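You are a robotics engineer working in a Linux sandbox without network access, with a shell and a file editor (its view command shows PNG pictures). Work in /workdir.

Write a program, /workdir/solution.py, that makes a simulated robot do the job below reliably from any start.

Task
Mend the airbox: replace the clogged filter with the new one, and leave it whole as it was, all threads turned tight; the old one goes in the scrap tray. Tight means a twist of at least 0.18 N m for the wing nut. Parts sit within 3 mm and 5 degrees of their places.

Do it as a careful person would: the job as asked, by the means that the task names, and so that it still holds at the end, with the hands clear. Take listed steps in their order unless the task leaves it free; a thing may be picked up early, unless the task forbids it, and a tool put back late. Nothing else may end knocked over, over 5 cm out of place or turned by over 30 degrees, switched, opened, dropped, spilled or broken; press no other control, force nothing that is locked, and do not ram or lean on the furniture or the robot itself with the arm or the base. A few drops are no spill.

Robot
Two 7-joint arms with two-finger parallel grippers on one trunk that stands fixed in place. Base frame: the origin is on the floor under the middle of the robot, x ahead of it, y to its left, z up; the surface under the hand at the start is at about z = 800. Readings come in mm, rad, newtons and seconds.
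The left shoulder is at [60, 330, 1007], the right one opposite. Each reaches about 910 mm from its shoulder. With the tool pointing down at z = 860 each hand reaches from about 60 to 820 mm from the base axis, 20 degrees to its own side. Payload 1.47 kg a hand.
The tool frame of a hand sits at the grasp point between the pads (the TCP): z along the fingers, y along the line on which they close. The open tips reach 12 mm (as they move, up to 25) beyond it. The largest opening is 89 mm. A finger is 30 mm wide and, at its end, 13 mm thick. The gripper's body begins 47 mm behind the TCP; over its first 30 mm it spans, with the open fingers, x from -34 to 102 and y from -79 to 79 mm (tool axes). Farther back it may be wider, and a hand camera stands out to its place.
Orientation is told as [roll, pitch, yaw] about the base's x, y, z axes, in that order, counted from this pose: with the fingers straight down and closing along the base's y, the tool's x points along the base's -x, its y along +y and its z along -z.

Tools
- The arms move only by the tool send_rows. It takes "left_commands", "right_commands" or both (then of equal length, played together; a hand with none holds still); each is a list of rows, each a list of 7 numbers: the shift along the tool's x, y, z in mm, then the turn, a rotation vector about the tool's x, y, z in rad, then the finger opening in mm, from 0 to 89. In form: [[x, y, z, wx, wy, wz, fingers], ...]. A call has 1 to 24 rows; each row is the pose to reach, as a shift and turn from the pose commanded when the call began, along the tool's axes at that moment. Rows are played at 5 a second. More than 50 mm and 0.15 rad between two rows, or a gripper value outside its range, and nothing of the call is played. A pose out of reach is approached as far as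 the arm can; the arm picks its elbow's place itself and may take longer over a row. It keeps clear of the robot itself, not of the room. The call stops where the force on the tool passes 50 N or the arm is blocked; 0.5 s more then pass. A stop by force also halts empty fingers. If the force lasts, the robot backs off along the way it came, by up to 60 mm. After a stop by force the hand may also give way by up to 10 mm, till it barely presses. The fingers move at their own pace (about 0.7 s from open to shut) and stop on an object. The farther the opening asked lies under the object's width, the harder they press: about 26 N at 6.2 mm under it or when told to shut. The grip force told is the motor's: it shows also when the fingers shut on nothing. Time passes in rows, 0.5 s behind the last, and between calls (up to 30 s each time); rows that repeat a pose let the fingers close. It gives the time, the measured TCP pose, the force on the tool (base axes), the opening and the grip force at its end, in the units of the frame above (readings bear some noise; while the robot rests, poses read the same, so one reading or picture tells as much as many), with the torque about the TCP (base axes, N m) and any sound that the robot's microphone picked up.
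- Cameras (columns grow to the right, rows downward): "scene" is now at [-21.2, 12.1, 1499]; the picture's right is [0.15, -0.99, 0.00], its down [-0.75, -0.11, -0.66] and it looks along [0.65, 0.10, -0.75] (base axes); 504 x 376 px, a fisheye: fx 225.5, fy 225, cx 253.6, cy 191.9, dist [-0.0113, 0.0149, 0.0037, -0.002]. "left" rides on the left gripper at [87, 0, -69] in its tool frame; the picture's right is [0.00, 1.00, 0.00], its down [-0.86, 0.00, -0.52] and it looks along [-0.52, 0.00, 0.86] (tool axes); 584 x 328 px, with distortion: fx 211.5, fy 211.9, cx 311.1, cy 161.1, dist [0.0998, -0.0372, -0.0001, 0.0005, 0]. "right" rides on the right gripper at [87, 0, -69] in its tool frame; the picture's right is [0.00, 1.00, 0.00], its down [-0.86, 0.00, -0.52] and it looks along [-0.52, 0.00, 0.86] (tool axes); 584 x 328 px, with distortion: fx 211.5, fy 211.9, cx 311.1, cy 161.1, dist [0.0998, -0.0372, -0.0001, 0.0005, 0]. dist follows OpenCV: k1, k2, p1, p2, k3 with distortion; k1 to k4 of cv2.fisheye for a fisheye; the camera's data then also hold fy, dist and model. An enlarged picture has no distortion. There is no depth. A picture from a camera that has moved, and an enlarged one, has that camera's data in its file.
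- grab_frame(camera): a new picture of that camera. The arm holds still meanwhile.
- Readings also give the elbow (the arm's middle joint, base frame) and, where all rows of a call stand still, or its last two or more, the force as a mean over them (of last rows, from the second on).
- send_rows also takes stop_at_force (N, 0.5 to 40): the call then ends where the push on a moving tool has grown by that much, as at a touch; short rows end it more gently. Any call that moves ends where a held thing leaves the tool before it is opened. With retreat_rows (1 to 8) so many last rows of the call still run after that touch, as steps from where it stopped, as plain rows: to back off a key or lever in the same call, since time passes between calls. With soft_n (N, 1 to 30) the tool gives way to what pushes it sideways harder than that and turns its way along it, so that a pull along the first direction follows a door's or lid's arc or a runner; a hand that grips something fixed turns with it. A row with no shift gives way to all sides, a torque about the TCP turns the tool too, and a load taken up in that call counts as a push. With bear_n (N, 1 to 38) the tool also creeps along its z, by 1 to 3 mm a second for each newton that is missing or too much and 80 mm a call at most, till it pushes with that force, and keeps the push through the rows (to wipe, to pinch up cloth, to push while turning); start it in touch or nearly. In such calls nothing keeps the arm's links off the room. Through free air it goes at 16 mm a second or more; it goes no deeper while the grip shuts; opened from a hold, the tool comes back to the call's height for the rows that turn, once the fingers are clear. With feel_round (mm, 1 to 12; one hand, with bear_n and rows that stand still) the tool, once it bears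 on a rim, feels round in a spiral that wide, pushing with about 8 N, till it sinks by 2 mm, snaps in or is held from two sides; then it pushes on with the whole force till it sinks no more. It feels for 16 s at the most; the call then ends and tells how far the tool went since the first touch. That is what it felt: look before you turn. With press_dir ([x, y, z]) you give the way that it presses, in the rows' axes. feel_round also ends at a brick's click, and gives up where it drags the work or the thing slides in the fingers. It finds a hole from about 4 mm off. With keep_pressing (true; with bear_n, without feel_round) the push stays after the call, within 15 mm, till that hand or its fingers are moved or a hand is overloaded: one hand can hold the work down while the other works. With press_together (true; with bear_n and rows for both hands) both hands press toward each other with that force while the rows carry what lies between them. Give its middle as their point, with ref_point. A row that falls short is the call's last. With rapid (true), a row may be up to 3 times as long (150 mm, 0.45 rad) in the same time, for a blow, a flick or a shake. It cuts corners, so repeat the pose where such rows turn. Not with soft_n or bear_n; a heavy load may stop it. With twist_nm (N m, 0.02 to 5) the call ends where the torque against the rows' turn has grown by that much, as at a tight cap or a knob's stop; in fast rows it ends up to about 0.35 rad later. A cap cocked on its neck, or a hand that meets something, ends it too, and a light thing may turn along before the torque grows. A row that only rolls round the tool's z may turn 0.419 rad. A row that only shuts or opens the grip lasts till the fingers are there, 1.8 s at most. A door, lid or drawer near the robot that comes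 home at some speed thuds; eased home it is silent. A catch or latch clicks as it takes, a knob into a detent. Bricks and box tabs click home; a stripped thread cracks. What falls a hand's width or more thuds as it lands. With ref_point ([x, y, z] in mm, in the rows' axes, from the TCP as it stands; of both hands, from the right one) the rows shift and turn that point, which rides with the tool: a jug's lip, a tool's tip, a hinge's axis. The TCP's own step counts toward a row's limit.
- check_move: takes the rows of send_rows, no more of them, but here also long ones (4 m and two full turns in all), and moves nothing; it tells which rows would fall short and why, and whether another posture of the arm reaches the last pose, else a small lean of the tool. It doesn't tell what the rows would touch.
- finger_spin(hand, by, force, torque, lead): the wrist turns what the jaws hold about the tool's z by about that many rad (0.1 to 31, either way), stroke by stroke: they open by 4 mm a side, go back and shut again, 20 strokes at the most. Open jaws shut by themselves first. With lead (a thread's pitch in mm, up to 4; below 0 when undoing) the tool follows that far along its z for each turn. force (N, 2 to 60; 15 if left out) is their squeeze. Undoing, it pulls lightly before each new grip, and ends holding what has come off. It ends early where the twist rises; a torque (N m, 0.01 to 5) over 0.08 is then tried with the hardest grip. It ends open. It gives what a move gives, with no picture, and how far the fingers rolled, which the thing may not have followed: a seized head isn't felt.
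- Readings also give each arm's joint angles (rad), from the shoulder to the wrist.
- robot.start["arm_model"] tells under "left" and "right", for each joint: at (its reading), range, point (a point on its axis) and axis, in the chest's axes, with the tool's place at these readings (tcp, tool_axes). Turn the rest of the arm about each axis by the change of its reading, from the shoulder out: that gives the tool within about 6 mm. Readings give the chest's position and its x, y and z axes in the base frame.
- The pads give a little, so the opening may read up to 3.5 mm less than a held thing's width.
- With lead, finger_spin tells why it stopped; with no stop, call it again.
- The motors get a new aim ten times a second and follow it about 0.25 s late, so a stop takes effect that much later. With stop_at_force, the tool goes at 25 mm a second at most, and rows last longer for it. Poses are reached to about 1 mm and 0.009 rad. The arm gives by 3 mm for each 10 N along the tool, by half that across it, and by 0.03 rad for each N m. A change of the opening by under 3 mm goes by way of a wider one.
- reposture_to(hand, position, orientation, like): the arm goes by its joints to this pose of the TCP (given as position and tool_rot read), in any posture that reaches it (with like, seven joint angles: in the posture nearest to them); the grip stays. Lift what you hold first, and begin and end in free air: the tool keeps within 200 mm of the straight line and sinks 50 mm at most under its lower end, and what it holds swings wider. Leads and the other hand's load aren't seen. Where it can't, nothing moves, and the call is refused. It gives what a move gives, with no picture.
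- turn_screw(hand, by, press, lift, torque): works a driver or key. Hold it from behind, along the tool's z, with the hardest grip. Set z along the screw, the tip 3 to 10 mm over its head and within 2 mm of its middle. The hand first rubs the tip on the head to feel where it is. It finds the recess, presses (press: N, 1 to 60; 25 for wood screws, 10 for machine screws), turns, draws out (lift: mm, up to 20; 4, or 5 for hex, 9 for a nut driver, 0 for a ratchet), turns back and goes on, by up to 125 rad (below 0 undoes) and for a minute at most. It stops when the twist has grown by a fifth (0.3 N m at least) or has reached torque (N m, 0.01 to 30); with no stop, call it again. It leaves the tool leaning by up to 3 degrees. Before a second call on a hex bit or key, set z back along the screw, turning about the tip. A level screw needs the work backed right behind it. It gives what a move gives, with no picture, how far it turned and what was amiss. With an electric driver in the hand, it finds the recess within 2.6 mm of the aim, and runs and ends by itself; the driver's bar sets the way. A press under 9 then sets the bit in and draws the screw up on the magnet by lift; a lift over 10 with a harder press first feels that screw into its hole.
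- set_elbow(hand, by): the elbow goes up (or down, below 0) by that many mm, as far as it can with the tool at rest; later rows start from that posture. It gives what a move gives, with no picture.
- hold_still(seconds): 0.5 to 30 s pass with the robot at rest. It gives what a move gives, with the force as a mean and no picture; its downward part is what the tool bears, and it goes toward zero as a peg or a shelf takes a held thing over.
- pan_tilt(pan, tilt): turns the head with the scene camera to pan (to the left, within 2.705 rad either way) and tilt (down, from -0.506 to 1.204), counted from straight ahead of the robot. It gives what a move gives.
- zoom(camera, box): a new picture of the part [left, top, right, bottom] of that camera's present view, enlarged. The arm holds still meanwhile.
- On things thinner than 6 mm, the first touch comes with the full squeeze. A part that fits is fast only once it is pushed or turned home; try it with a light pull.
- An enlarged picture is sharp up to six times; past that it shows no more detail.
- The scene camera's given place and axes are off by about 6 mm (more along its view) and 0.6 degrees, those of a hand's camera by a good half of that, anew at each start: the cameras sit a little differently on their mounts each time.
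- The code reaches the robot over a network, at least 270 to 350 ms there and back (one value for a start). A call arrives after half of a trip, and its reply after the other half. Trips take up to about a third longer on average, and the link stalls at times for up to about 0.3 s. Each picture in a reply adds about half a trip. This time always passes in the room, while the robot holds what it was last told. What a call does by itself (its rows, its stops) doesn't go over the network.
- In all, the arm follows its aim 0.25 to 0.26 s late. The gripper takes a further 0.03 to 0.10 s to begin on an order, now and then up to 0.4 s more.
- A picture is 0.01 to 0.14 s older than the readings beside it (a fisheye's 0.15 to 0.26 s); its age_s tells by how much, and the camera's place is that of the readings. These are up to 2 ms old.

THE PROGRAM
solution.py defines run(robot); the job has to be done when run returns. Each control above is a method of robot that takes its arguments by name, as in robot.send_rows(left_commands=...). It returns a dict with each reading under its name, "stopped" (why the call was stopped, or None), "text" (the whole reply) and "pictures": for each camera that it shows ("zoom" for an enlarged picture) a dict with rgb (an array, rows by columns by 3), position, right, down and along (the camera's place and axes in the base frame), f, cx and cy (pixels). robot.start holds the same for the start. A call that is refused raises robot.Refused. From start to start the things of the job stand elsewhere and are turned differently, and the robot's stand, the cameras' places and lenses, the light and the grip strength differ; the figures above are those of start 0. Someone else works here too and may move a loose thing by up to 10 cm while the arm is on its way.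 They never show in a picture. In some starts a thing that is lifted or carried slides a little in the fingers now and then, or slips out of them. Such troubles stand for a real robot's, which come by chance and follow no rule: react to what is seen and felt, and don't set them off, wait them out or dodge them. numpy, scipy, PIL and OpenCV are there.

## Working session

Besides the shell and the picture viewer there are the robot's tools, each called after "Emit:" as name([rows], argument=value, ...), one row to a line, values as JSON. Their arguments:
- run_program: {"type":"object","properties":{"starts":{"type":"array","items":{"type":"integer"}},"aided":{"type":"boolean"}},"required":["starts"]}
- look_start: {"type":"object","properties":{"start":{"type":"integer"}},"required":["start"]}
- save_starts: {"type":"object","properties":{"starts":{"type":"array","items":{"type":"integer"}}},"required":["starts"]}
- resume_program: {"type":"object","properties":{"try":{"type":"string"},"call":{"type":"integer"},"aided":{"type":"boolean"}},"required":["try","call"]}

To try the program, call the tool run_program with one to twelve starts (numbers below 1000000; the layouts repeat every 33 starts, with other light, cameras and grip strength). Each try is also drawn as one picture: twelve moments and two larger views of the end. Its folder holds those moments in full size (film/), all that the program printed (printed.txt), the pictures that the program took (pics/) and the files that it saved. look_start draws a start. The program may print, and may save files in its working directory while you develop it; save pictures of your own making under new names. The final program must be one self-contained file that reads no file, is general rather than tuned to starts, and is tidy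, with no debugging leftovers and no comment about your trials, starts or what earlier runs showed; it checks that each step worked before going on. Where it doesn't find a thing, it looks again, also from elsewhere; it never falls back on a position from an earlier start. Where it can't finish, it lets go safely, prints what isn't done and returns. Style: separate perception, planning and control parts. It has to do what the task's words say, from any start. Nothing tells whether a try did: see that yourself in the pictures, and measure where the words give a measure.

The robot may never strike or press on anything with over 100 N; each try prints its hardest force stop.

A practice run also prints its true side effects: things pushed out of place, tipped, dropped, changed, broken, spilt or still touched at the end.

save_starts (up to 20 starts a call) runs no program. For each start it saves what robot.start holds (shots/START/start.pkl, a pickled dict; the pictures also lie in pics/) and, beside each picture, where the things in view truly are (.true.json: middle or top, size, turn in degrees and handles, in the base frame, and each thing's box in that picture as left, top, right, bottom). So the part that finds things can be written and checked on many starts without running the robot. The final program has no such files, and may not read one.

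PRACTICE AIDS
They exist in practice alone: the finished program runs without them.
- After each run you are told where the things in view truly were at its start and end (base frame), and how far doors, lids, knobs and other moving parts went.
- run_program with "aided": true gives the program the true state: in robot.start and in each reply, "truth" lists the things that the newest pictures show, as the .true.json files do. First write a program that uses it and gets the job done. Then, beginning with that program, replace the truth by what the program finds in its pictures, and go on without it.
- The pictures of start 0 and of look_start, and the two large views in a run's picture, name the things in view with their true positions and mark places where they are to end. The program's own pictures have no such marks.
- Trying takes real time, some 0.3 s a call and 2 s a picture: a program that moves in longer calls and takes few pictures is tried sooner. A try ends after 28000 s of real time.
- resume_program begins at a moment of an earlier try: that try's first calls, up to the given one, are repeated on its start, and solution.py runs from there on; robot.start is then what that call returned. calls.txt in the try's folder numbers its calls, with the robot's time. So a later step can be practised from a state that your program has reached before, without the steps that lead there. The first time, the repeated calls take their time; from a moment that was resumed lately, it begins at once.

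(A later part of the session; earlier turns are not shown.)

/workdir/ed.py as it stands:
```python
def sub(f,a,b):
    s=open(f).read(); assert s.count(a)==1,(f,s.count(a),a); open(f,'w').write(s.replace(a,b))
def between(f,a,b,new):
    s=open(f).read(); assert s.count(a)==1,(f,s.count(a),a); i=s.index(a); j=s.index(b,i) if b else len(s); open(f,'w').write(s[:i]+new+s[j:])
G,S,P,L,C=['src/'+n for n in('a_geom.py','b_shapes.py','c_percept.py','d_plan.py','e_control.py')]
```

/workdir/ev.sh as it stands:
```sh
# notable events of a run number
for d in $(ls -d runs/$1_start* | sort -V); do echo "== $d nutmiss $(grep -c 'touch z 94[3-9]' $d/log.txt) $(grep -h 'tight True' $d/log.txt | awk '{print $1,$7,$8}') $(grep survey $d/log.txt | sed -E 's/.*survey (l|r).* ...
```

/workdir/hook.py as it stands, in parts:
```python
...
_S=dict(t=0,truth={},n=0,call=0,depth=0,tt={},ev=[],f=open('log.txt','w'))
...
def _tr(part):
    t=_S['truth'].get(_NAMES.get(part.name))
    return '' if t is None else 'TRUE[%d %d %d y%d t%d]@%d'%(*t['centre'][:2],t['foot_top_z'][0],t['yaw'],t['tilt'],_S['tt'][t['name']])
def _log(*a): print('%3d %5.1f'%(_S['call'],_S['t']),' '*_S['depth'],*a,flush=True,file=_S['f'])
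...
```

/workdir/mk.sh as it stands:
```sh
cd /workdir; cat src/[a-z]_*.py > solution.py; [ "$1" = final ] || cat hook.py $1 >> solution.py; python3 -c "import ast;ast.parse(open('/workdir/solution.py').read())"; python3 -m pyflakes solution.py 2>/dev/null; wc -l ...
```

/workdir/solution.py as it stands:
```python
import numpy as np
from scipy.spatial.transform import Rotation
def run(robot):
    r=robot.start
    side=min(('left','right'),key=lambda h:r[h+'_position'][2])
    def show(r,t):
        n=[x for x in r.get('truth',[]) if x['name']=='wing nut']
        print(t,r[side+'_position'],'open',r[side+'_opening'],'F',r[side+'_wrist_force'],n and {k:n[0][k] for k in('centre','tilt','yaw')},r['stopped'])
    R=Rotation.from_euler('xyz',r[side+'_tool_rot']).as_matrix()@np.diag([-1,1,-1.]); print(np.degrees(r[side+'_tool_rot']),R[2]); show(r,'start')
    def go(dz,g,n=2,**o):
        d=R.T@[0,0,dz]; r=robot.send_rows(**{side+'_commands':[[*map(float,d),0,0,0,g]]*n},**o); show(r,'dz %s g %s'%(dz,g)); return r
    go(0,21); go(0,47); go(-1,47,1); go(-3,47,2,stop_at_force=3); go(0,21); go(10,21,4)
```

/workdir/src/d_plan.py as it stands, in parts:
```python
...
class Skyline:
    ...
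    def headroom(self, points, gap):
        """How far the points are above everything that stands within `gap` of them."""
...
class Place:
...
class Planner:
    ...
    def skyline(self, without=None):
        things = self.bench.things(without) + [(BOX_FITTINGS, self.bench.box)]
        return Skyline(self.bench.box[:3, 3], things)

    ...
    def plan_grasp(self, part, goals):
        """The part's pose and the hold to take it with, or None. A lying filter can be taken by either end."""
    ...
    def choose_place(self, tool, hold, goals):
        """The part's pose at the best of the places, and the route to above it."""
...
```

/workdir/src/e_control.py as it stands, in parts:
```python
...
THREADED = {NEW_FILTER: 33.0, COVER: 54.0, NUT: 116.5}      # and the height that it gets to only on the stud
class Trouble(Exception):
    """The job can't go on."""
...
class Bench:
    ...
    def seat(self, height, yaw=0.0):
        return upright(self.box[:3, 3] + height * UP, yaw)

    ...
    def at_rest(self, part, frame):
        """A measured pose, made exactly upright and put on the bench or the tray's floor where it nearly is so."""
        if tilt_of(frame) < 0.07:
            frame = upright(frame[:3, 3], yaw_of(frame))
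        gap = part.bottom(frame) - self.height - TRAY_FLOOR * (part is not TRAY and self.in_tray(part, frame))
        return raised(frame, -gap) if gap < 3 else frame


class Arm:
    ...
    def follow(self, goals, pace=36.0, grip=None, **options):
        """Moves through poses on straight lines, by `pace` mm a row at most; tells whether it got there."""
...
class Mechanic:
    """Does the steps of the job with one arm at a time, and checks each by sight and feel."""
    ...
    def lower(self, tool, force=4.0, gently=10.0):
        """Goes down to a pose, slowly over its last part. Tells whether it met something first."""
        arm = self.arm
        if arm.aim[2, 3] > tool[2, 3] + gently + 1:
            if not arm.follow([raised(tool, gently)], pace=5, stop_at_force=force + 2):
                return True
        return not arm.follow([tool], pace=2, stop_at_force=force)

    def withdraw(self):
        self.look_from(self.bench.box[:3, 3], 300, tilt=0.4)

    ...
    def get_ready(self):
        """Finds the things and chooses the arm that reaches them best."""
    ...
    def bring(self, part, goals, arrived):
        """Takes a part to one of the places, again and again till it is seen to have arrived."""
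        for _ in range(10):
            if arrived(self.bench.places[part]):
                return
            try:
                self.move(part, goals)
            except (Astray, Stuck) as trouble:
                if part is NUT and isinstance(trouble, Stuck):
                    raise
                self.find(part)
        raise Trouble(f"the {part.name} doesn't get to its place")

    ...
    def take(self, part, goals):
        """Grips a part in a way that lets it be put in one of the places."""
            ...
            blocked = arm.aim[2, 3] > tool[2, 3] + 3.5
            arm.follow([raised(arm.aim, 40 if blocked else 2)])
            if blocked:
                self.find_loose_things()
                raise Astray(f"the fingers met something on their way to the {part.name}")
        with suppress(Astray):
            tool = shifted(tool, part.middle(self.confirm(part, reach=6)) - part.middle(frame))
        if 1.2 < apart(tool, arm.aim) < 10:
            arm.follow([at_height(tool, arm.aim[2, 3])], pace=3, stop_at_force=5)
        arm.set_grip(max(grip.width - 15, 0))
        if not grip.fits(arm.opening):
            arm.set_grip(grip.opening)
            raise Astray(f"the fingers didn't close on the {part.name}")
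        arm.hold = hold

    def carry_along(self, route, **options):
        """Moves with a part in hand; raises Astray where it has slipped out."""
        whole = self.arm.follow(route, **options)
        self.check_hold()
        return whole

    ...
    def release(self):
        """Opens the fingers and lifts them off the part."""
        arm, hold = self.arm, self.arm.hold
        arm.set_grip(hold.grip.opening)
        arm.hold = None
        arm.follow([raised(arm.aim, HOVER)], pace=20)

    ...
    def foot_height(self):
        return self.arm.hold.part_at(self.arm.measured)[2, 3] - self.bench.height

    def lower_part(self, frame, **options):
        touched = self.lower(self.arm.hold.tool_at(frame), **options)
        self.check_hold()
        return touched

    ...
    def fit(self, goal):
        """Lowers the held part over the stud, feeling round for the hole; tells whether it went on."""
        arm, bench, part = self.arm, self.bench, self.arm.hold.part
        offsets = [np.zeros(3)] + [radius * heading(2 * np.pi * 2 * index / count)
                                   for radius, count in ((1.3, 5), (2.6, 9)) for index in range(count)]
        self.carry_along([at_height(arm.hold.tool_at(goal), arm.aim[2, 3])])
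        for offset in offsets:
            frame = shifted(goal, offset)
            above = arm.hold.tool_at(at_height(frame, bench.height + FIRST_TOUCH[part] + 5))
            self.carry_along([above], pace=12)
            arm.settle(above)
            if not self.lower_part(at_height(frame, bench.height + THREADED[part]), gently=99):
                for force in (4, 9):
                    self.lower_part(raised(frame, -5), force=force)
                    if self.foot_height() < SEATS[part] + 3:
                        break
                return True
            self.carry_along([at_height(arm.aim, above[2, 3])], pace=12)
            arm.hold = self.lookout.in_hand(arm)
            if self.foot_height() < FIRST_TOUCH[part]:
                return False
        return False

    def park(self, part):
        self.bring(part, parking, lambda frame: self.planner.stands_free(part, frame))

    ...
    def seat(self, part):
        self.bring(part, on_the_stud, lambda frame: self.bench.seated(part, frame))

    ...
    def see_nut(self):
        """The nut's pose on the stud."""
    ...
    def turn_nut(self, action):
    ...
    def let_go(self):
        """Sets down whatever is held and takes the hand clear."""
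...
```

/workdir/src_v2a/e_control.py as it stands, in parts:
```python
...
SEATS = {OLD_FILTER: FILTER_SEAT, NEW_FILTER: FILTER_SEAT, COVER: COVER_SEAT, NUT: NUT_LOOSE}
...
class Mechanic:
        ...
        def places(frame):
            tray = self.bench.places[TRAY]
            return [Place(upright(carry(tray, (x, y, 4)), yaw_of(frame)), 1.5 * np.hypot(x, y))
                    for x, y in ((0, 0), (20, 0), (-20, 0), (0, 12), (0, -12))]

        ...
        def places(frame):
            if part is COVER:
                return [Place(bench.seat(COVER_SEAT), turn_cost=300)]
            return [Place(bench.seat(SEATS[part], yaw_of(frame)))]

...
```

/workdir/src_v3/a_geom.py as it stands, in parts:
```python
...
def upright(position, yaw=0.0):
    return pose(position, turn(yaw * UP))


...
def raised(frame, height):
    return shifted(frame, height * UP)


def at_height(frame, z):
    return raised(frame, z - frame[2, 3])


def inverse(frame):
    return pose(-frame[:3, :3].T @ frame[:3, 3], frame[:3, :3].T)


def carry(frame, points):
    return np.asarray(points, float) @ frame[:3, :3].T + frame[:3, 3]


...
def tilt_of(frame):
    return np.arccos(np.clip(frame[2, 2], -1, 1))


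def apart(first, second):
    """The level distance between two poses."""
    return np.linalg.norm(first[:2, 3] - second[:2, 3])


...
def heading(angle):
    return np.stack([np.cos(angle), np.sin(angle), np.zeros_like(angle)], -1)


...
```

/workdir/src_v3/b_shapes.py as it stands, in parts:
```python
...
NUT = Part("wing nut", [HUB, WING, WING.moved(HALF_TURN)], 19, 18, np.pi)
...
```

```bash
cd /workdir && python3 - <<'E'
from ed import *
sub(C,"""            arm.follow([at_height(tool, arm.aim[2, 3])], pace=3, stop_at_force=5)
""","""            arm.follow([at_height(tool, arm.aim[2, 3])], pace=3, stop_at_force=5)
        if part is NUT and tilt_of(frame) > 1:
            self.lower(raised(arm.aim, -4), force=3)    # down to the bench, or a finger rides over the lower wing
""")
sub(C,"""        return raised(frame, -gap) if gap < 3 else frame""","""        return raised(frame, -gap) if gap < (3 if apart(frame, self.box) < 75 + part.radius else 9) else frame""")
E
f(){ sed -E 's/ q \[.*//; s/ +/ /g; s/; the commanded pose.*one//' runs/$1/log.txt | cut -c1-190 | grep -v stroke | awk -v a=$2 -v b=$3 '$1>=a && $1<=b'; }; f 028_start104 130 440; f 028_start102 293 400
```

```text
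130 273.2 measure cover [369.7 350.0 831.3 y-0 t0.0] 0.61 guess [370.6 350.2 831.0 y0 t0.0] TRUE[370 350 831 y-90 t0]@130
134 278.6 measure cover [370.5 350.4 831.3 y0 t0.0] 0.60 guess [369.7 350.0 831.3 y-0 t0.0] TRUE[370 350 831 y-90 t0]@134
135 281.3 TOOK cover g0 tilt 0 wind -0.8 stretch 0.44 open 36.4 F [0.4 0.6 0.5]
138 286.1 in_hand cover d [0. 0. 0.] rot [0. 0. 0.] [533.1 378.9 890.0 y-0 t0.0] 0.00 open 36.4 TRUE[625 431 786 y18 t121]@138
139 288.2 ! send_rows stopped in row 1 (left hand): the held thing left the tool 
139 288.2 EXC put Astray the cover slipped out of the fingers
148 316.5 pin cover [515.5 463.5 870.3 y-167 t136.3] 0.06 guess [516.2 465.7 870.8 y-167 t139.2] TRUE[622 444 782 y3 t142]@148
157 351.9 pin cover [624.5 421.4 874.4 y-79 t141.5] 0.69 guess [624.0 420.8 873.6 y-79 t141.4] TRUE[622 444 782 y3 t142]@157
157 351.9 find cover [624.5 421.4 871.6 y-79 t141.5] TRUE[622 444 782 y3 t142]@157
161 364.4 measure cover [626.1 420.9 873.8 y-80 t141.5] 0.66 guess [624.5 421.4 871.6 y-79 t141.5] TRUE[622 444 782 y3 t142]@161
165 371.0 measure cover None 0.33 guess [626.1 420.9 873.8 y-80 t141.5] TRUE[622 444 782 y3 t142]@165
166 373.6 TOOK cover g2 tilt 130 wind 1.6 stretch 0.79 open 83.8 F [ 0.2 -0.7 0.2]
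168 378.3 in_hand cover d [ 0.51 -0.03 -0.79] rot [-0. -1.08 0. ] [508.2 400.3 932.7 y-154 t91.1] 0.62 open 83.3 TRUE[544 414 882 y-70 t92]@168
171 386.7 touch z 847.0 of 837.0 F [0.1 0.2 0.9] TRUE[545 413 794 y-70 t91]@171
173 389.4 PUT cover [508.3 400.3 841.8 y-70 t90.0] TRUE[543 414 796 y-70 t90]@173
183 411.9 pin cover [508.6 400.2 853.3 y-158 t98.7] 0.31 guess [506.6 400.5 842.7 y-70 t90.0] TRUE[543 414 796 y-70 t90]@183
189 425.1 pin cover [623.8 519.5 870.7 y-58 t144.7] 0.15 guess [619.5 514.5 873.7 y-58 t144.0] TRUE[543 414 796 y-70 t90]@189
198 443.1 pin cover [506.3 401.0 842.4 y-144 t90.4] 0.59 guess [503.8 402.7 842.6 y-69 t90.0] TRUE[543 414 796 y-70 t90]@198
198 443.1 find cover [506.3 401.0 842.2 y-144 t90.4] TRUE[543 414 796 y-70 t90]@198
202 455.8 measure cover [506.2 400.9 842.8 y-143 t90.4] 0.70 guess [506.3 401.0 842.2 y-144 t90.4] TRUE[543 414 796 y-70 t90]@202
206 462.2 measure cover None 0.20 guess [506.2 400.9 842.8 y-143 t90.4] TRUE[543 414 796 y-70 t90]@206
207 465.0 TOOK cover g1 tilt 80 wind 0.2 stretch 0.79 open 37.0 F [-0.3 0.1 0.1]
209 469.2 in_hand cover d [ 0.14 -0.11 0.51] rot [-0.01 0.81 -0. ] [522.3 377.9 902.2 y6 t16.4] 0.58 open 37.0 TRUE[533 378 890 y-79 t17]@209
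212 477.9 touch z 895.9 of 887.9 F [ 0.8 -0.8 0.3] TRUE[534 379 799 y-79 t17]@212
214 480.5 PUT cover [521.8 377.7 812.3 y6 t17.2] TRUE[537 381 800 y-77 t0]@214
224 494.1 pin cover [538.1 380.6 801.9 y0 t0.9] 0.62 guess [538.6 381.3 800.1 y0 t0.0] TRUE[537 381 800 y-77 t0]@224
224 494.1 find cover [538.1 380.6 800.0 y0 t0.0] TRUE[537 381 800 y-77 t0]@224
228 500.3 measure clogged filter [369.7 350.5 830.2 y-0 t0.0] 0.60 guess [370.6 350.2 830.0 y0 t0.0] TRUE[370 350 830 y-90 t0]@228
232 505.5 measure clogged filter [371.0 348.9 830.1 y-0 t0.1] 0.68 guess [369.7 350.5 830.2 y-0 t0.0] TRUE[370 350 830 y-90 t0]@232
234 509.2 TOOK clogged filter g0 tilt 0 wind -0.1 stretch 0.41 open 55.5 F [-0.1 -0.1 -0.2]
237 514.0 in_hand clogged filter d [-0.7 -0.03 -0.48] rot [-0.11 -0.46 -0. ] [431.3 198.2 890.5 y-0 t0.5] 0.68 open 55.5 TRUE[430 198 889 y-90 t0]@237
239 516.3 measure scrap tray [433.3 198.6 800.0 y104 t0.0] 0.60 guess [432.0 198.1 800.0 y104 t0.0] TRUE[431 198 800 y-75 t0]@239
242 526.7 touch z 857.8 of 850.1 F [ 0.4 0.2 -0.2] TRUE[433 198 804 y-90 t0]@242
244 529.4 PUT clogged filter [432.0 198.1 804.0 y-0 t0.0] TRUE[433 198 804 y-90 t0]@244
246 530.5 measure clogged filter [433.0 198.2 805.0 y-0 t0.3] 0.74 guess [432.0 198.1 804.0 y-0 t0.0] TRUE[433 198 804 y-90 t0]@246
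250 536.9 measure new filter [385.7 476.5 800.3 y-0 t0.0] 0.84 guess [386.3 475.7 800.0 y-0 t0.0] TRUE[386 476 800 y58 t0]@250
254 543.0 measure new filter [386.3 475.9 800.5 y-0 t0.0] 0.78 guess [385.7 476.5 800.3 y-0 t0.0] TRUE[386 476 800 y58 t0]@254
255 545.8 TOOK new filter g0 tilt 0 wind -0.2 stretch 0.46 open 55.5 F [-0.5 0. 1.1]
257 548.7 in_hand new filter d [0. 0. 0.] rot [0. 0. 0.] [370.6 350.2 939.0 y-0 t0.0] 0.72 open 55.5 TRUE[369 350 940 y58 t0]@257
262 558.3 touch z 884.6 of 879.6 F [-0.4 0.6 -0.1] TRUE[371 350 830 y58 t0]@262
264 561.0 PUT new filter [370.6 350.2 830.0 y-0 t0.0] TRUE[371 350 830 y58 t0]@264
266 562.0 measure new filter [371.7 349.8 831.2 y-0 t0.4] 0.82 guess [370.6 350.2 830.0 y-0 t0.0] TRUE[371 350 830 y58 t0]@266
270 569.7 measure cover [538.0 380.9 800.2 y0 t0.0] 0.67 guess [538.1 380.6 800.0 y0 t0.0] TRUE[537 381 800 y-77 t0]@270
274 575.0 measure cover [538.1 379.1 800.1 y0 t0.0] 0.69 guess [538.0 380.9 800.2 y0 t0.0] TRUE[537 381 800 y-77 t0]@274
276 578.8 TOOK cover g0 tilt 0 wind -1.1 stretch 0.65 open 36.7 F [-0.6 0.2 0.1]
278 582.2 in_hand cover d [ 0.15 -0.09 -0.26] rot [-0.06 0.89 0. ] [370.8 350.1 906.6 y0 t0.9] 0.60 open 36.7 TRUE[369 353 904 y-77 t0]@278
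282 589.2 touch z 947.0 of 940.9 F [-0.8 -0.9 -0.6] TRUE[371 351 859 y-77 t1]@282
284 590.3 in_hand cover d [-0. -0. -0.] rot [0. 0. 0.] [370.3 350.7 870.0 y-0 t0.1] 0.53 open 36.7 TRUE[370 351 871 y-77 t1]@284
287 595.5 touch z 949.4 of 940.9 F [-1.2 -0.8 -0.1] TRUE[371 351 860 y-77 t1]@287
289 596.6 in_hand cover d [-0. -0. -0.] rot [0. 0. 0.] [371.8 349.8 870.0 y0 t0.1] 0.63 open 36.7 TRUE[371 352 868 y-77 t1]@289
292 602.2 touch z 944.5 of 940.9 F [ 0.5 -3. -2.3] TRUE[370 351 856 y-77 t1]@292
294 603.5 in_hand cover d [-0. -0. -0.] rot [0. 0. 0.] [371.5 349.9 870.0 y-0 t0.3] 0.62 open 36.7 TRUE[369 353 868 y-77 t1]@294
297 608.9 touch z 948.3 of 940.9 F [-0.3 0.6 0.1] TRUE[371 350 859 y-77 t1]@297
299 609.9 in_hand cover d [-0. -0. -0.] rot [0. 0. 0.] [370.8 348.4 870.0 y-0 t0.2] 0.63 open 36.7 TRUE[371 350 868 y-77 t1]@299
302 615.2 touch z 949.6 of 940.9 F [-1.2 -1. -0.9] TRUE[371 352 860 y-77 t1]@302
304 616.3 in_hand cover d [-0. -0. -0.] rot [0. 0. 0.] [372.3 351.2 870.0 y0 t0.1] 0.63 open 36.7 TRUE[371 352 869 y-77 t1]@304
309 625.1 touch z 920.2 of 912.9 F [0.6 1.2 0.4] TRUE[370 350 831 y-77 t0]@309
311 627.8 PUT cover [370.6 350.2 831.0 y0 t0.0] TRUE[370 349 831 y-77 t0]@311
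313 628.9 measure cover [370.6 350.2 831.8 y0 t0.4] 0.65 guess [370.6 350.2 831.0 y0 t0.0] TRUE[370 349 831 y-77 t0]@313
317 634.3 measure wing nut [289.6 206.9 800.0 y-28 t0.0] 0.65 guess [289.6 207.2 800.0 y-28 t0.0] TRUE[290 207 800 y-28 t0]@317
321 641.6 measure wing nut [287.5 207.6 800.2 y-29 t0.0] 0.68 guess [289.6 206.9 800.0 y-28 t0.0] TRUE[290 207 800 y-28 t0]@321
323 645.4 TOOK wing nut g0 tilt 0 wind -0.0 stretch 0.30 open 15.3 F [ 0.3 -0.2 0.3]
324 647.6 ! send_rows stopped in row 7 (left hand): the held thing left the tool 
324 647.6 EXC put Astray the wing nut slipped out of the fingers
333 661.3 pin wing nut [280.5 311.2 800.1 y77 t0.5] 0.67 guess [283.4 312.6 800.0 y80 t0.0] TRUE[279 312 800 y77 t0]@333
333 661.3 find wing nut [280.5 311.2 800.0 y77 t0.0] TRUE[279 312 800 y77 t0]@333
373 718.8 survey right [370.2 349.5 800.0 y90 t0.0] TRUE[370 349 831 y-77 t0]@373 mount [-0.17 0.08 -1.24] n 9 res 0.8 edges [(180, 139)]
373 718.8 ARM right
377 733.1 measure wing nut [279.5 311.8 800.0 y77 t0.0] 0.77 guess [280.5 311.2 800.0 y77 t0.0] TRUE[279 312 800 y77 t0]@377
381 740.8 measure wing nut [279.1 311.6 800.0 y77 t0.0] 0.79 guess [279.5 311.8 800.0 y77 t0.0] TRUE[279 312 800 y77 t0]@381
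382 743.4 TOOK wing nut g0 tilt 20 wind 0.1 stretch 0.81 open 14.7 F [ 0.8 0.2 -0.2]
384 745.9 in_hand wing nut d [-0.03 -0.15 -0.06] rot [-0.01 0.75 -0.08] [370.1 349.4 939.1 y78 t0.8] 0.62 open 14.7 TRUE[371 349 939 y77 t0]@384
388 753.1 touch z 949.8 of 947.0 F [-0.5 -0.4 0.3] TRUE[371 351 920 y77 t1]@388
390 754.2 in_hand wing nut d [ 0. -0. -0.] rot [0. 0. 0.] [369.5 349.9 927.0 y77 t0.1] 0.59 open 14.7 TRUE[370 351 927 y77 t1]@390
394 761.5 touch z 952.0 of 939.5 F [ 0.3 -0.2 0.6] TRUE[371 351 922 y77 t1]@394
396 764.7 touch z 954.5 of 939.5 F [ 0.2 -0.5 1.1] TRUE[372 351 925 y70 t1]@396
398 767.3 PUT wing nut [370.2 349.5 914.0 y77 t0.0] TRUE[370 350 914 y67 t0]@398
400 768.4 measure wing nut [369.6 348.7 913.5 y67 t0.5] 0.62 guess [370.2 349.5 914.0 y77 t0.0] TRUE[370 350 914 y67 t0]@400
404 779.8 ARM left
407 785.3 measure wing nut [371.1 350.2 913.1 y67 t0.1] 0.67 guess [370.2 349.5 913.5 y0 t0.0] TRUE[370 350 914 y67 t0]@407
419 811.9 free False
293 649.7 JUMP wing nut [795.0, 357.0, 11.0] -> [764.0, 306.0, 7.0] tilt 90
301 689.5 pin wing nut [640.9 51.2 810.8 y136 t88.1] 0.18 guess [642.7 51.5 807.2 y127 t89.4] TRUE[764 306 -4 y156 t90]@301
307 704.4 pin wing nut [658.7 63.1 812.9 y-53 t90.5] 0.21 guess [651.8 57.3 826.0 y-70 t179.1] TRUE[764 306 -4 y156 t90]@307
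316 753.2 pin wing nut [612.9 287.2 814.4 y-135 t169.8] 0.24 guess [606.6 275.2 806.5 y-136 t85.9] TRUE[764 306 -4 y156 t90]@316
322 769.0 pin wing nut [597.8 87.8 899.2 y104 t90.5] 0.29 guess [580.5 96.8 904.4 y105 t123.7] TRUE[764 306 -4 y156 t90]@322
332 823.1 pin wing nut [590.6 104.0 905.6 y58 t93.6] 0.21 guess [576.6 108.0 899.8 y72 t88.1] TRUE[764 306 -4 y156 t90]@332
338 837.7 pin wing nut [592.1 104.2 901.5 y61 t88.1] 0.23 guess [598.7 128.0 900.4 y13 t93.0] TRUE[764 306 -4 y156 t90]@338
347 885.9 pin wing nut [597.7 90.5 900.7 y99 t90.2] 0.43 guess [589.0 108.3 905.3 y57 t125.8] TRUE[764 306 -4 y156 t90]@347
347 885.9 find wing nut [597.7 90.5 900.7 y99 t90.2] TRUE[764 306 -4 y156 t90]@347
351 898.8 measure wing nut None 0.06 guess [597.7 90.5 900.7 y99 t90.2] TRUE[764 306 -4 y156 t90]@351
351 898.8 EXC take Astray the wing nut isn't where it was
360 940.6 pin wing nut [658.8 62.9 816.9 y-51 t89.0] 0.24 guess [651.9 57.2 815.6 y133 t90.5] TRUE[764 306 -4 y156 t90]@360
366 954.8 pin wing nut [603.6 115.3 901.8 y28 t89.5] 0.28 guess [590.3 109.4 906.1 y53 t125.7] TRUE[764 306 -4 y156 t90]@366
375 1002.2 pin wing nut [597.0 91.5 915.0 y113 t89.9] 0.17 guess [605.7 74.4 920.0 y162 t124.5] TRUE[764 306 -4 y156 t90]@375
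381 1017.0 pin wing nut [596.5 90.1 902.8 y101 t114.7] 0.24 guess [579.7 102.6 900.8 y88 t90.2] TRUE[764 306 -4 y156 t90]@381
391 1071.6 pin wing nut [557.8 -14.8 805.7 y0 t88.9] 0.07 guess [547.5 -10.3 817.5 y-30 t176.9] TRUE[764 306 -4 y156 t90]@391
397 1086.3 pin wing nut [597.2 88.1 894.3 y107 t87.1] 0.29 guess [597.2 78.2 898.0 y118 t84.7] TRUE[764 306 -4 y156 t90]@397
```

```bash
cd /workdir && python3 - <<'E'
from ed import *
between(C,"""            if not self.lower_part(at_height(frame, bench.height + THREADED[part]), gently=99):""","""            self.carry_along([at_height(arm.aim, above[2, 3])], pace=12)""",
"""            if self.slide_on(frame):
                return True
""")
sub(C,"""    def park(self, part):
""","""    def slide_on(self, frame):
        \"\"\"Lowers the held part straight to its seat; tells whether it is then on the stud.\"\"\"
        part = self.arm.hold.part
        threaded = at_height(frame, self.bench.height + THREADED[part])
        if self.lower_part(threaded, gently=np.inf):
            return False
        for force in (4, 9):
            self.lower_part(raised(frame, -5), force=force)
            if self.foot_height() < SEATS[part] + 3:
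                return True
        # The hand gives way after a touch, which may have drawn the part back to the stud's tip.
        return self.foot_height() < THREADED[part] + 1 or not self.lower_part(threaded, force=9, gently=np.inf)

    def park(self, part):
""")
sub(C,"for _ in range(10):\n            if arrived","for _ in range(14):\n            if arrived")
E
bash mk.sh; sed -n '/def fit(self/,/def park/p' src/e_control.py
```

```text
1858 solution.py
    def fit(self, goal):
        """Lowers the held part over the stud, feeling round for the hole; tells whether it went on."""
        arm, bench, part = self.arm, self.bench, self.arm.hold.part
        offsets = [np.zeros(3)] + [radius * heading(2 * np.pi * 2 * index / count)
                                   for radius, count in ((1.3, 5), (2.6, 9)) for index in range(count)]
        self.carry_along([at_height(arm.hold.tool_at(goal), arm.aim[2, 3])])
        for offset in offsets:
            frame = shifted(goal, offset)
            above = arm.hold.tool_at(at_height(frame, bench.height + FIRST_TOUCH[part] + 5))
            self.carry_along([above], pace=12)
            arm.settle(above)
            if self.slide_on(frame):
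                return True
            self.carry_along([at_height(arm.aim, above[2, 3])], pace=12)
            arm.hold = self.lookout.in_hand(arm)
            if self.foot_height() < FIRST_TOUCH[part]:
                return False
        return False

    def slide_on(self, frame):
        """Lowers the held part straight to its seat; tells whether it is then on the stud."""
        part = self.arm.hold.part
        threaded = at_height(frame, self.bench.height + THREADED[part])
        if self.lower_part(threaded, gently=np.inf):
            return False
        for force in (4, 9):
            self.lower_part(raised(frame, -5), force=force)
            if self.foot_height() < SEATS[part] + 3:
                return True
        # The hand gives way after a touch, which may have drawn the part back to the stud's tip.
        return self.foot_height() < THREADED[part] + 1 or not self.lower_part(threaded, force=9, gently=np.inf)

    def park(self, part):
```

Emit:
run_program(starts=[105,112,113,114,115,116,117,118,119,120,121,122], aided=true)

```text
start 105: the program ran to its end; ended at 591 s after 300 calls; force stops 0; side effects: none; picture: runs/032_start105/film.png
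truly, at the start (base frame, mm): new filter middle [880.0, 203.0, 829.0], turned 177.0 degrees; grey airbox cover middle [651.0, 127.0, 870.0], turned -135.0 degrees; wing nut middle [651.0, 127.0, 917.0], turned -135.0 degrees; scrap tray top [496.0, -27.0, 804.0], turned -121.0 degrees; scrap tray middle [496.0, -27.0, 815.0], turned -121.0 degrees
truly, at the end (base frame, mm): new filter middle [651.0, 127.0, 859.0], turned 177.0 degrees; grey airbox cover middle [650.0, 127.0, 869.0], turned -134.0 degrees; wing nut middle [650.0, 127.0, 917.0], turned 77.0 degrees; clogged filter middle [494.0, -27.0, 833.0], turned -135.0 degrees; scrap tray top [496.0, -27.0, 804.0], turned -121.0 degrees; scrap tray middle [496.0, -27.0, 815.0], turned -121.0 degrees
truly, parts that move: gear selector star turns from 0 (shut) to 216 (open) degrees: 0 at the start, 0 to 0 on the way, 0 at the end; right carton flap turns from 0 (shut) to 190 (open) degrees: -0 at the start, -0 to -0 on the way, -0 at the end; crankshaft turns from 0 (shut) to 360 (open) degrees: 0 at the start, 0 to 0 on the way, 0 at the end; main shaft turns from 0 (shut) to 360 (open) degrees: 0 at the start, 0 to 0 on the way, 0 at the end
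The airbox is mended.

start 112: the program ran to its end; ended at 611 s after 303 calls; force stops 0; side effects: none; picture: runs/032_start112/film.png
truly, at the start (base frame, mm): new filter middle [804.0, 153.0, 829.0], turned 140.0 degrees; grey airbox cover middle [615.0, 92.0, 870.0], turned -135.0 degrees; wing nut middle [615.0, 92.0, 917.0], turned -135.0 degrees; scrap tray top [542.0, -126.0, 804.0], turned -116.0 degrees; scrap tray middle [542.0, -126.0, 815.0], turned -116.0 degrees
truly, at the end (base frame, mm): new filter middle [615.0, 92.0, 859.0], turned 141.0 degrees; grey airbox cover middle [615.0, 91.0, 869.0], turned -134.0 degrees; wing nut middle [615.0, 92.0, 917.0], turned 74.0 degrees; clogged filter middle [541.0, -127.0, 833.0], turned -135.0 degrees; scrap tray top [542.0, -126.0, 804.0], turned -116.0 degrees; scrap tray middle [542.0, -126.0, 815.0], turned -116.0 degrees
truly, parts that move: gear selector star turns from 0 (shut) to 216 (open) degrees: 0 at the start, 0 to 0 on the way, 0 at the end; right carton flap turns from 0 (shut) to 190 (open) degrees: -0 at the start, -0 to -0 on the way, -0 at the end; crankshaft turns from 0 (shut) to 360 (open) degrees: 0 at the start, 0 to 0 on the way, 0 at the end; main shaft turns from 0 (shut) to 360 (open) degrees: 0 at the start, 0 to 0 on the way, 0 at the end
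The airbox is mended.

start 113: the program ran to its end; ended at 586 s after 292 calls; force stops 0; side effects: none; picture: runs/032_start113/film.png
truly, at the start (base frame, mm): new filter middle [688.0, 103.0, 829.0], turned -39.0 degrees; grey airbox cover middle [580.0, -14.0, 870.0], turned -135.0 degrees; wing nut middle [580.0, -14.0, 917.0], turned -135.0 degrees; scrap tray top [456.0, -119.0, 804.0], turned -147.0 degrees; scrap tray middle [456.0, -119.0, 815.0], turned -147.0 degrees
truly, at the end (base frame, mm): new filter middle [580.0, -15.0, 859.0], turned -38.0 degrees; grey airbox cover middle [579.0, -14.0, 869.0], turned -134.0 degrees; wing nut middle [580.0, -14.0, 917.0], turned 111.0 degrees; clogged filter middle [454.0, -121.0, 833.0], turned -135.0 degrees; scrap tray top [456.0, -119.0, 804.0], turned -147.0 degrees; scrap tray middle [456.0, -119.0, 815.0], turned -147.0 degrees; cover bolt middle [750.0, -367.0, 938.0], turned -135.0 degrees
truly, parts that move: gear selector star turns from 0 (shut) to 216 (open) degrees: 0 at the start, 0 to 0 on the way, 0 at the end; crankshaft turns from 0 (shut) to 360 (open) degrees: 0 at the start, 0 to 0 on the way, 0 at the end; main shaft turns from 0 (shut) to 360 (open) degrees: 0 at the start, 0 to 0 on the way, 0 at the end
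The airbox is mended.

start 114: the program ran to its end; ended at 649 s after 318 calls; force stops 0; side effects: none; picture: runs/032_start114/film.png
truly, at the start (base frame, mm): new filter middle [723.0, 7.0, 829.0], turned 170.0 degrees; grey airbox cover middle [580.0, -14.0, 870.0], turned -135.0 degrees; wing nut middle [580.0, -14.0, 917.0], turned -135.0 degrees; scrap tray top [511.0, -158.0, 804.0], turned -124.0 degrees; scrap tray middle [511.0, -158.0, 815.0], turned -124.0 degrees
truly, at the end (base frame, mm): new filter middle [580.0, -15.0, 859.0], turned 171.0 degrees; grey airbox cover middle [580.0, -15.0, 869.0], turned -135.0 degrees; wing nut middle [580.0, -14.0, 917.0], turned 114.0 degrees; clogged filter middle [511.0, -157.0, 833.0], turned -135.0 degrees; scrap tray top [511.0, -158.0, 804.0], turned -124.0 degrees; scrap tray middle [511.0, -158.0, 815.0], turned -124.0 degrees; cover bolt middle [750.0, -367.0, 938.0], turned -135.0 degrees
truly, parts that move: gear selector star turns from 0 (shut) to 216 (open) degrees: 0 at the start, 0 to 0 on the way, 0 at the end; main shaft turns from 0 (shut) to 360 (open) degrees: 0 at the start, 0 to 0 on the way, 0 at the end; right carton flap turns from 0 (shut) to 190 (open) degrees: -0 at the start, -0 to -0 on the way, -0 at the end
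The airbox is mended.

start 115: the program ran to its end; ended at 573 s after 295 calls; force stops 0; side effects: none; picture: runs/032_start115/film.png
truly, at the start (base frame, mm): new filter middle [640.0, 24.0, 829.0], turned 112.0 degrees; grey airbox cover middle [544.0, -49.0, 870.0], turned -135.0 degrees; wing nut middle [544.0, -49.0, 917.0], turned -135.0 degrees; scrap tray top [471.0, -204.0, 804.0], turned -102.0 degrees; scrap tray middle [471.0, -204.0, 815.0], turned -102.0 degrees
truly, at the end (base frame, mm): new filter middle [545.0, -50.0, 859.0], turned 113.0 degrees; grey airbox cover middle [544.0, -50.0, 869.0], turned -135.0 degrees; wing nut middle [544.0, -49.0, 917.0], turned 99.0 degrees; clogged filter middle [471.0, -205.0, 833.0], turned -135.0 degrees; scrap tray top [471.0, -204.0, 804.0], turned -102.0 degrees; scrap tray middle [471.0, -204.0, 815.0], turned -102.0 degrees; cover bolt middle [714.0, -403.0, 938.0], turned -135.0 degrees; cover bolt middle [815.0, -310.0, 938.0], turned -135.0 degrees
truly, parts that move: gear selector star turns from 0 (shut) to 216 (open) degrees: 0 at the start, 0 to 0 on the way, 0 at the end; crankshaft turns from 0 (shut) to 360 (open) degrees: 0 at the start, 0 to 0 on the way, 0 at the end; main shaft turns from 0 (shut) to 360 (open) degrees: 0 at the start, 0 to 0 on the way, 0 at the end
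The airbox is mended.

start 116: the program ran to its end; ended at 576 s after 291 calls; force stops 0; side effects: none; picture: runs/032_start116/film.png
truly, at the start (base frame, mm): new filter middle [731.0, 238.0, 829.0], turned -25.0 degrees; grey airbox cover middle [615.0, 92.0, 870.0], turned -135.0 degrees; wing nut middle [615.0, 92.0, 917.0], turned -135.0 degrees; scrap tray top [527.0, -82.0, 804.0], turned -108.0 degrees; scrap tray middle [527.0, -82.0, 815.0], turned -108.0 degrees
truly, at the end (base frame, mm): new filter middle [615.0, 92.0, 859.0], turned -25.0 degrees; grey airbox cover middle [615.0, 91.0, 869.0], turned -135.0 degrees; wing nut middle [615.0, 92.0, 917.0], turned -115.0 degrees; clogged filter middle [525.0, -83.0, 833.0], turned -135.0 degrees; scrap tray top [527.0, -82.0, 804.0], turned -108.0 degrees; scrap tray middle [527.0, -82.0, 815.0], turned -108.0 degrees
truly, parts that move: gear selector star turns from 0 (shut) to 216 (open) degrees: 0 at the start, 0 to 0 on the way, 0 at the end; crankshaft turns from 0 (shut) to 360 (open) degrees: 0 at the start, 0 to 0 on the way, 0 at the end; main shaft turns from 0 (shut) to 360 (open) degrees: 0 at the start, 0 to 0 on the way, 0 at the end
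The airbox is mended.

start 117: the program ran to its end; ended at 615 s after 304 calls; force stops 0; side effects: none; picture: runs/032_start117/film.png
truly, at the start (base frame, mm): new filter middle [734.0, 191.0, 829.0], turned -51.0 degrees; grey airbox cover middle [615.0, 92.0, 870.0], turned -135.0 degrees; wing nut middle [615.0, 92.0, 917.0], turned -135.0 degrees; scrap tray top [463.0, -75.0, 804.0], turned -135.0 degrees; scrap tray middle [463.0, -75.0, 815.0], turned -135.0 degrees
truly, at the end (base frame, mm): new filter middle [616.0, 92.0, 859.0], turned -51.0 degrees; grey airbox cover middle [615.0, 92.0, 869.0], turned -134.0 degrees; wing nut middle [615.0, 92.0, 917.0], turned 78.0 degrees; clogged filter middle [463.0, -76.0, 833.0], turned -135.0 degrees; scrap tray top [463.0, -75.0, 804.0], turned -135.0 degrees; scrap tray middle [463.0, -75.0, 815.0], turned -135.0 degrees
truly, parts that move: gear selector star turns from 0 (shut) to 216 (open) degrees: 0 at the start, 0 to 0 on the way, 0 at the end; crankshaft turns from 0 (shut) to 360 (open) degrees: 0 at the start, 0 to 0 on the way, 0 at the end; main shaft turns from 0 (shut) to 360 (open) degrees: 0 at the start, 0 to 0 on the way, 0 at the end
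The airbox is mended.

start 118: the program ran to its end; ended at 599 s after 293 calls; force stops 0; side effects: none; picture: runs/032_start118/film.png
truly, at the start (base frame, mm): new filter middle [647.0, 31.0, 829.0], turned -55.0 degrees; grey airbox cover middle [544.0, 92.0, 870.0], turned -135.0 degrees; wing nut middle [544.0, 92.0, 917.0], turned -135.0 degrees; scrap tray top [456.0, -101.0, 804.0], turned -106.0 degrees; scrap tray middle [456.0, -101.0, 815.0], turned -106.0 degrees; cover bolt middle [714.0, -261.0, 938.0], turned -135.0 degrees; spanner middle [577.0, -314.0, 803.0], turned -43.0 degrees; spanner middle [545.0, -346.0, 804.0], turned -43.0 degrees
truly, at the end (base frame, mm): new filter middle [544.0, 92.0, 859.0], turned -54.0 degrees; grey airbox cover middle [545.0, 91.0, 869.0], turned -134.0 degrees; wing nut middle [544.0, 92.0, 917.0], turned 45.0 degrees; clogged filter middle [456.0, -101.0, 833.0], turned -135.0 degrees; scrap tray top [456.0, -101.0, 804.0], turned -106.0 degrees; scrap tray middle [456.0, -101.0, 815.0], turned -106.0 degrees
truly, parts that move: gear selector star turns from 0 (shut) to 216 (open) degrees: 0 at the start, 0 to 0 on the way, 0 at the end; crankshaft turns from 0 (shut) to 360 (open) degrees: 0 at the start, 0 to 0 on the way, 0 at the end; main shaft turns from 0 (shut) to 360 (open) degrees: 0 at the start, 0 to 0 on the way, 0 at the end; right carton flap turns from 0 (shut) to 190 (open) degrees: -0 at the start, -0 to -0 on the way, -0 at the end
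The airbox is mended.

start 119: the program ran to its end; ended at 601 s after 303 calls; force stops 0; side effects: none; picture: runs/032_start119/film.png
truly, at the start (base frame, mm): new filter middle [670.0, 140.0, 829.0], turned 88.0 degrees; grey airbox cover middle [544.0, -49.0, 870.0], turned -135.0 degrees; wing nut middle [544.0, -49.0, 917.0], turned -135.0 degrees; scrap tray top [468.0, -263.0, 804.0], turned -141.0 degrees; scrap tray middle [468.0, -263.0, 815.0], turned -141.0 degrees
truly, at the end (base frame, mm): new filter middle [544.0, -50.0, 859.0], turned 88.0 degrees; grey airbox cover middle [544.0, -50.0, 869.0], turned -134.0 degrees; wing nut middle [544.0, -49.0, 917.0], turned -135.0 degrees; clogged filter middle [467.0, -263.0, 833.0], turned -139.0 degrees; scrap tray top [468.0, -263.0, 804.0], turned -141.0 degrees; scrap tray middle [468.0, -263.0, 815.0], turned -141.0 degrees
truly, parts that move: gear selector star turns from 0 (shut) to 216 (open) degrees: 0 at the start, 0 to 0 on the way, 0 at the end; right carton flap turns from 0 (shut) to 190 (open) degrees: -0 at the start, -0 to -0 on the way, -0 at the end; crankshaft turns from 0 (shut) to 360 (open) degrees: 0 at the start, 0 to 0 on the way, 0 at the end; main shaft turns from 0 (shut) to 360 (open) degrees: 0 at the start, 0 to 0 on the way, 0 at the end
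The airbox is mended.

start 120: the program ran to its end; ended at 600 s after 317 calls; force stops 0; side effects: none; picture: runs/032_start120/film.png
truly, at the start (base frame, mm): new filter middle [670.0, 91.0, 829.0], turned -14.0 degrees; grey airbox cover middle [544.0, 21.0, 870.0], turned -135.0 degrees; wing nut middle [544.0, 21.0, 917.0], turned -135.0 degrees; scrap tray top [460.0, -187.0, 804.0], turned -113.0 degrees; scrap tray middle [460.0, -187.0, 815.0], turned -113.0 degrees
truly, at the end (base frame, mm): new filter middle [544.0, 21.0, 859.0], turned -14.0 degrees; grey airbox cover middle [544.0, 21.0, 869.0], turned -133.0 degrees; wing nut middle [544.0, 21.0, 917.0], turned 81.0 degrees; clogged filter middle [458.0, -188.0, 833.0], turned -135.0 degrees; scrap tray top [460.0, -187.0, 804.0], turned -113.0 degrees; scrap tray middle [460.0, -187.0, 815.0], turned -113.0 degrees
truly, parts that move: gear selector star turns from 0 (shut) to 216 (open) degrees: 0 at the start, 0 to 0 on the way, 0 at the end; crankshaft turns from 0 (shut) to 360 (open) degrees: 0 at the start, 0 to 0 on the way, 0 at the end; main shaft turns from 0 (shut) to 360 (open) degrees: 0 at the start, 0 to 0 on the way, 0 at the end
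The airbox is mended.

start 121: the program ran to its end; ended at 686 s after 331 calls; force stops 0; side effects: none; picture: runs/032_start121/film.png
truly, at the start (base frame, mm): new filter middle [706.0, 59.0, 829.0], turned 8.0 degrees; grey airbox cover middle [651.0, -85.0, 870.0], turned -135.0 degrees; wing nut middle [651.0, -85.0, 917.0], turned -135.0 degrees; scrap tray top [544.0, -276.0, 804.0], turned -113.0 degrees; scrap tray middle [544.0, -276.0, 815.0], turned -113.0 degrees
truly, at the end (base frame, mm): new filter middle [650.0, -86.0, 859.0], turned 8.0 degrees; grey airbox cover middle [651.0, -85.0, 869.0], turned -134.0 degrees; wing nut middle [651.0, -85.0, 917.0], turned 134.0 degrees; clogged filter middle [545.0, -275.0, 833.0], turned -135.0 degrees; scrap tray top [544.0, -276.0, 804.0], turned -113.0 degrees; scrap tray middle [544.0, -276.0, 815.0], turned -113.0 degrees; cover bolt middle [820.0, -438.0, 938.0], turned -135.0 degrees
truly, parts that move: gear selector star turns from 0 (shut) to 216 (open) degrees: 0 at the start, 0 to 0 on the way, 0 at the end; main shaft turns from 0 (shut) to 360 (open) degrees: 0 at the start, 0 to 0 on the way, 0 at the end
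The airbox is mended.

start 122: the program ran to its end; ended at 658 s after 333 calls; force stops 0; side effects: none; picture: runs/032_start122/film.png
truly, at the start (base frame, mm): new filter middle [716.0, -44.0, 829.0], turned 9.0 degrees; grey airbox cover middle [580.0, -14.0, 870.0], turned -135.0 degrees; wing nut middle [580.0, -14.0, 917.0], turned -135.0 degrees; scrap tray top [505.0, -211.0, 804.0], turned -120.0 degrees; scrap tray middle [505.0, -211.0, 815.0], turned -120.0 degrees
truly, at the end (base frame, mm): new filter middle [580.0, -14.0, 859.0], turned 9.0 degrees; grey airbox cover middle [579.0, -14.0, 869.0], turned -134.0 degrees; wing nut middle [580.0, -14.0, 917.0], turned 88.0 degrees; clogged filter middle [507.0, -211.0, 833.0], turned -135.0 degrees; scrap tray top [505.0, -211.0, 804.0], turned -120.0 degrees; scrap tray middle [505.0, -211.0, 815.0], turned -120.0 degrees; cover bolt middle [750.0, -367.0, 938.0], turned -135.0 degrees; gear selector star middle [793.0, -355.0, 913.0], turned to 0.0 degrees (shut 0.0, open 216.0)
truly, parts that move: gear selector star turns from 0 (shut) to 216 (open) degrees: 0 at the start, 0 to 0 on the way, 0 at the end; crankshaft turns from 0 (shut) to 360 (open) degrees: 0 at the start, 0 to 0 on the way, 0 at the end; main shaft turns from 0 (shut) to 360 (open) degrees: 0 at the start, 0 to 0 on the way, 0 at the end
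The airbox is mended.
```

```bash
cd /workdir; bash ev.sh 032 '' 8
```

```text
== runs/032_start105 nutmiss 0 275 -0.01 0.34] l n 9 res 0.6 edges [(135, 139), (-135, 352), (-135, 355)]
== runs/032_start112 nutmiss 2 278 0.42] [-0.5 l n 9 res 0.5 edges [(135, 139), (-135, 352)]
== runs/032_start113 nutmiss 0 267 0.37] [ r n 9 res 0.6 edges [(135, 139)]
== runs/032_start114 nutmiss 3 293 0.4 ] r n 9 res 0.4 edges [(135, 136), (135, 139)]
== runs/032_start115 nutmiss 0 270 0.42] [ r n 9 res 0.8 edges [(135, 136)]
== runs/032_start116 nutmiss 0 266 0.46] [0.2 l n 9 res 0.6 edges [(135, 139)]
== runs/032_start117 nutmiss 2 279 0.36] [ l n 9 res 0.4 edges [(135, 139), (-135, 355)]
== runs/032_start118 nutmiss 0 268 -0.17 0.44] l n 9 res 0.9 edges [(135, 139), (-135, 355)]
== runs/032_start119 nutmiss 2 278 0.47] [ l n 9 res 0.5 edges [(135, 136)]
== runs/032_start120 nutmiss 2 292 0.4 ] l n 9 res 1.0 edges [(135, 136)]
166 337.6 JUMP grey airbox cover [589.0, -96.0, 838.0] -> [668.0, -149.0, 838.0] tilt 0
188 370.6 measure cover None 0.01 guess [588.2 -96.2 800.0 y0 t0.0] TRUE[668 -149 800 y-135 t0]@188
188 370.6 EXC take Astray the cover isn't where it was
== runs/032_start121 nutmiss 1 306 0.52] [-4.8 r n 9 res 1.0 edges [(135, 136)]
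103 225.3 EXC put Stuck the wing nut doesn't come off
== runs/032_start122 nutmiss 8 308 0.55] [2. r n 9 res 0.9 edges [(135, 136)]
```

```bash
cd /workdir && cat > cramp.py <<'E'

def _run(robot):
    m=Mechanic(robot); rng=_S['rng']; b=m.bench; t0=_tm.process_time()
    find=Mechanic.find
    def limited(s,p):
        if _S['call']>520 or _tm.process_time()-t0>900: raise Trouble('harness limit')
        find(s,p)
    Mechanic.find=limited
    def mess(tilt):
        sky=m.planner.skyline(without=NUT); pl=[]
        while len(pl)<14:
            pt=b.box[:3,3]+rng.uniform(60,82)*heading(rng.uniform(0,7))
            if b.rim(pt)>100 and sky.headroom(pt+UP+NUT.cloud*(.4,.4,0),0)>0: pl.append(Place(upright(pt+14*UP,rng.uniform(0,7)),60*len(pl),60,tilt))
        goals=lambda p,q,f:pl
        keep=list(GRIPS[NUT]); GRIPS[NUT][:]=keep[:4]
        try:
            if not m.planner.plan_grasp(NUT,goals): _log('MESS none'); return
            m.take(NUT,goals); goal,route=m.planner.choose_place(m.arm.aim,m.arm.hold,goals)
            m.carry_along(route); m.lower_part(goal,gently=0); b.places[NUT]=goal; m.release()
        except Astray: pass
        finally: GRIPS[NUT][:]=keep
        m.withdraw(); t=_S['truth']['wing nut']; _log('MESS',_tr(NUT),carry(inverse(b.box),t['centre'])); m.find(NUT)
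    try:
        m.get_ready(); m.turn_nut(m.unscrew); b.places[NUT]=m.see_nut(); m.park(NUT)
        for tilt in (0,0,1.1,0,1.1):
            if _S['call']>400: break
            mess(tilt)
            try: m.park(NUT)
            except OutOfReach: m.park(COVER); m.park(NUT); m.seat(COVER)
            _log('FREED',_tr(NUT))
    except Trouble as e: print('Stopped',e); _log('STOPPED',e)
    m.let_go()
E
bash mk.sh cramp.py
```

```text
1890 solution.py
```

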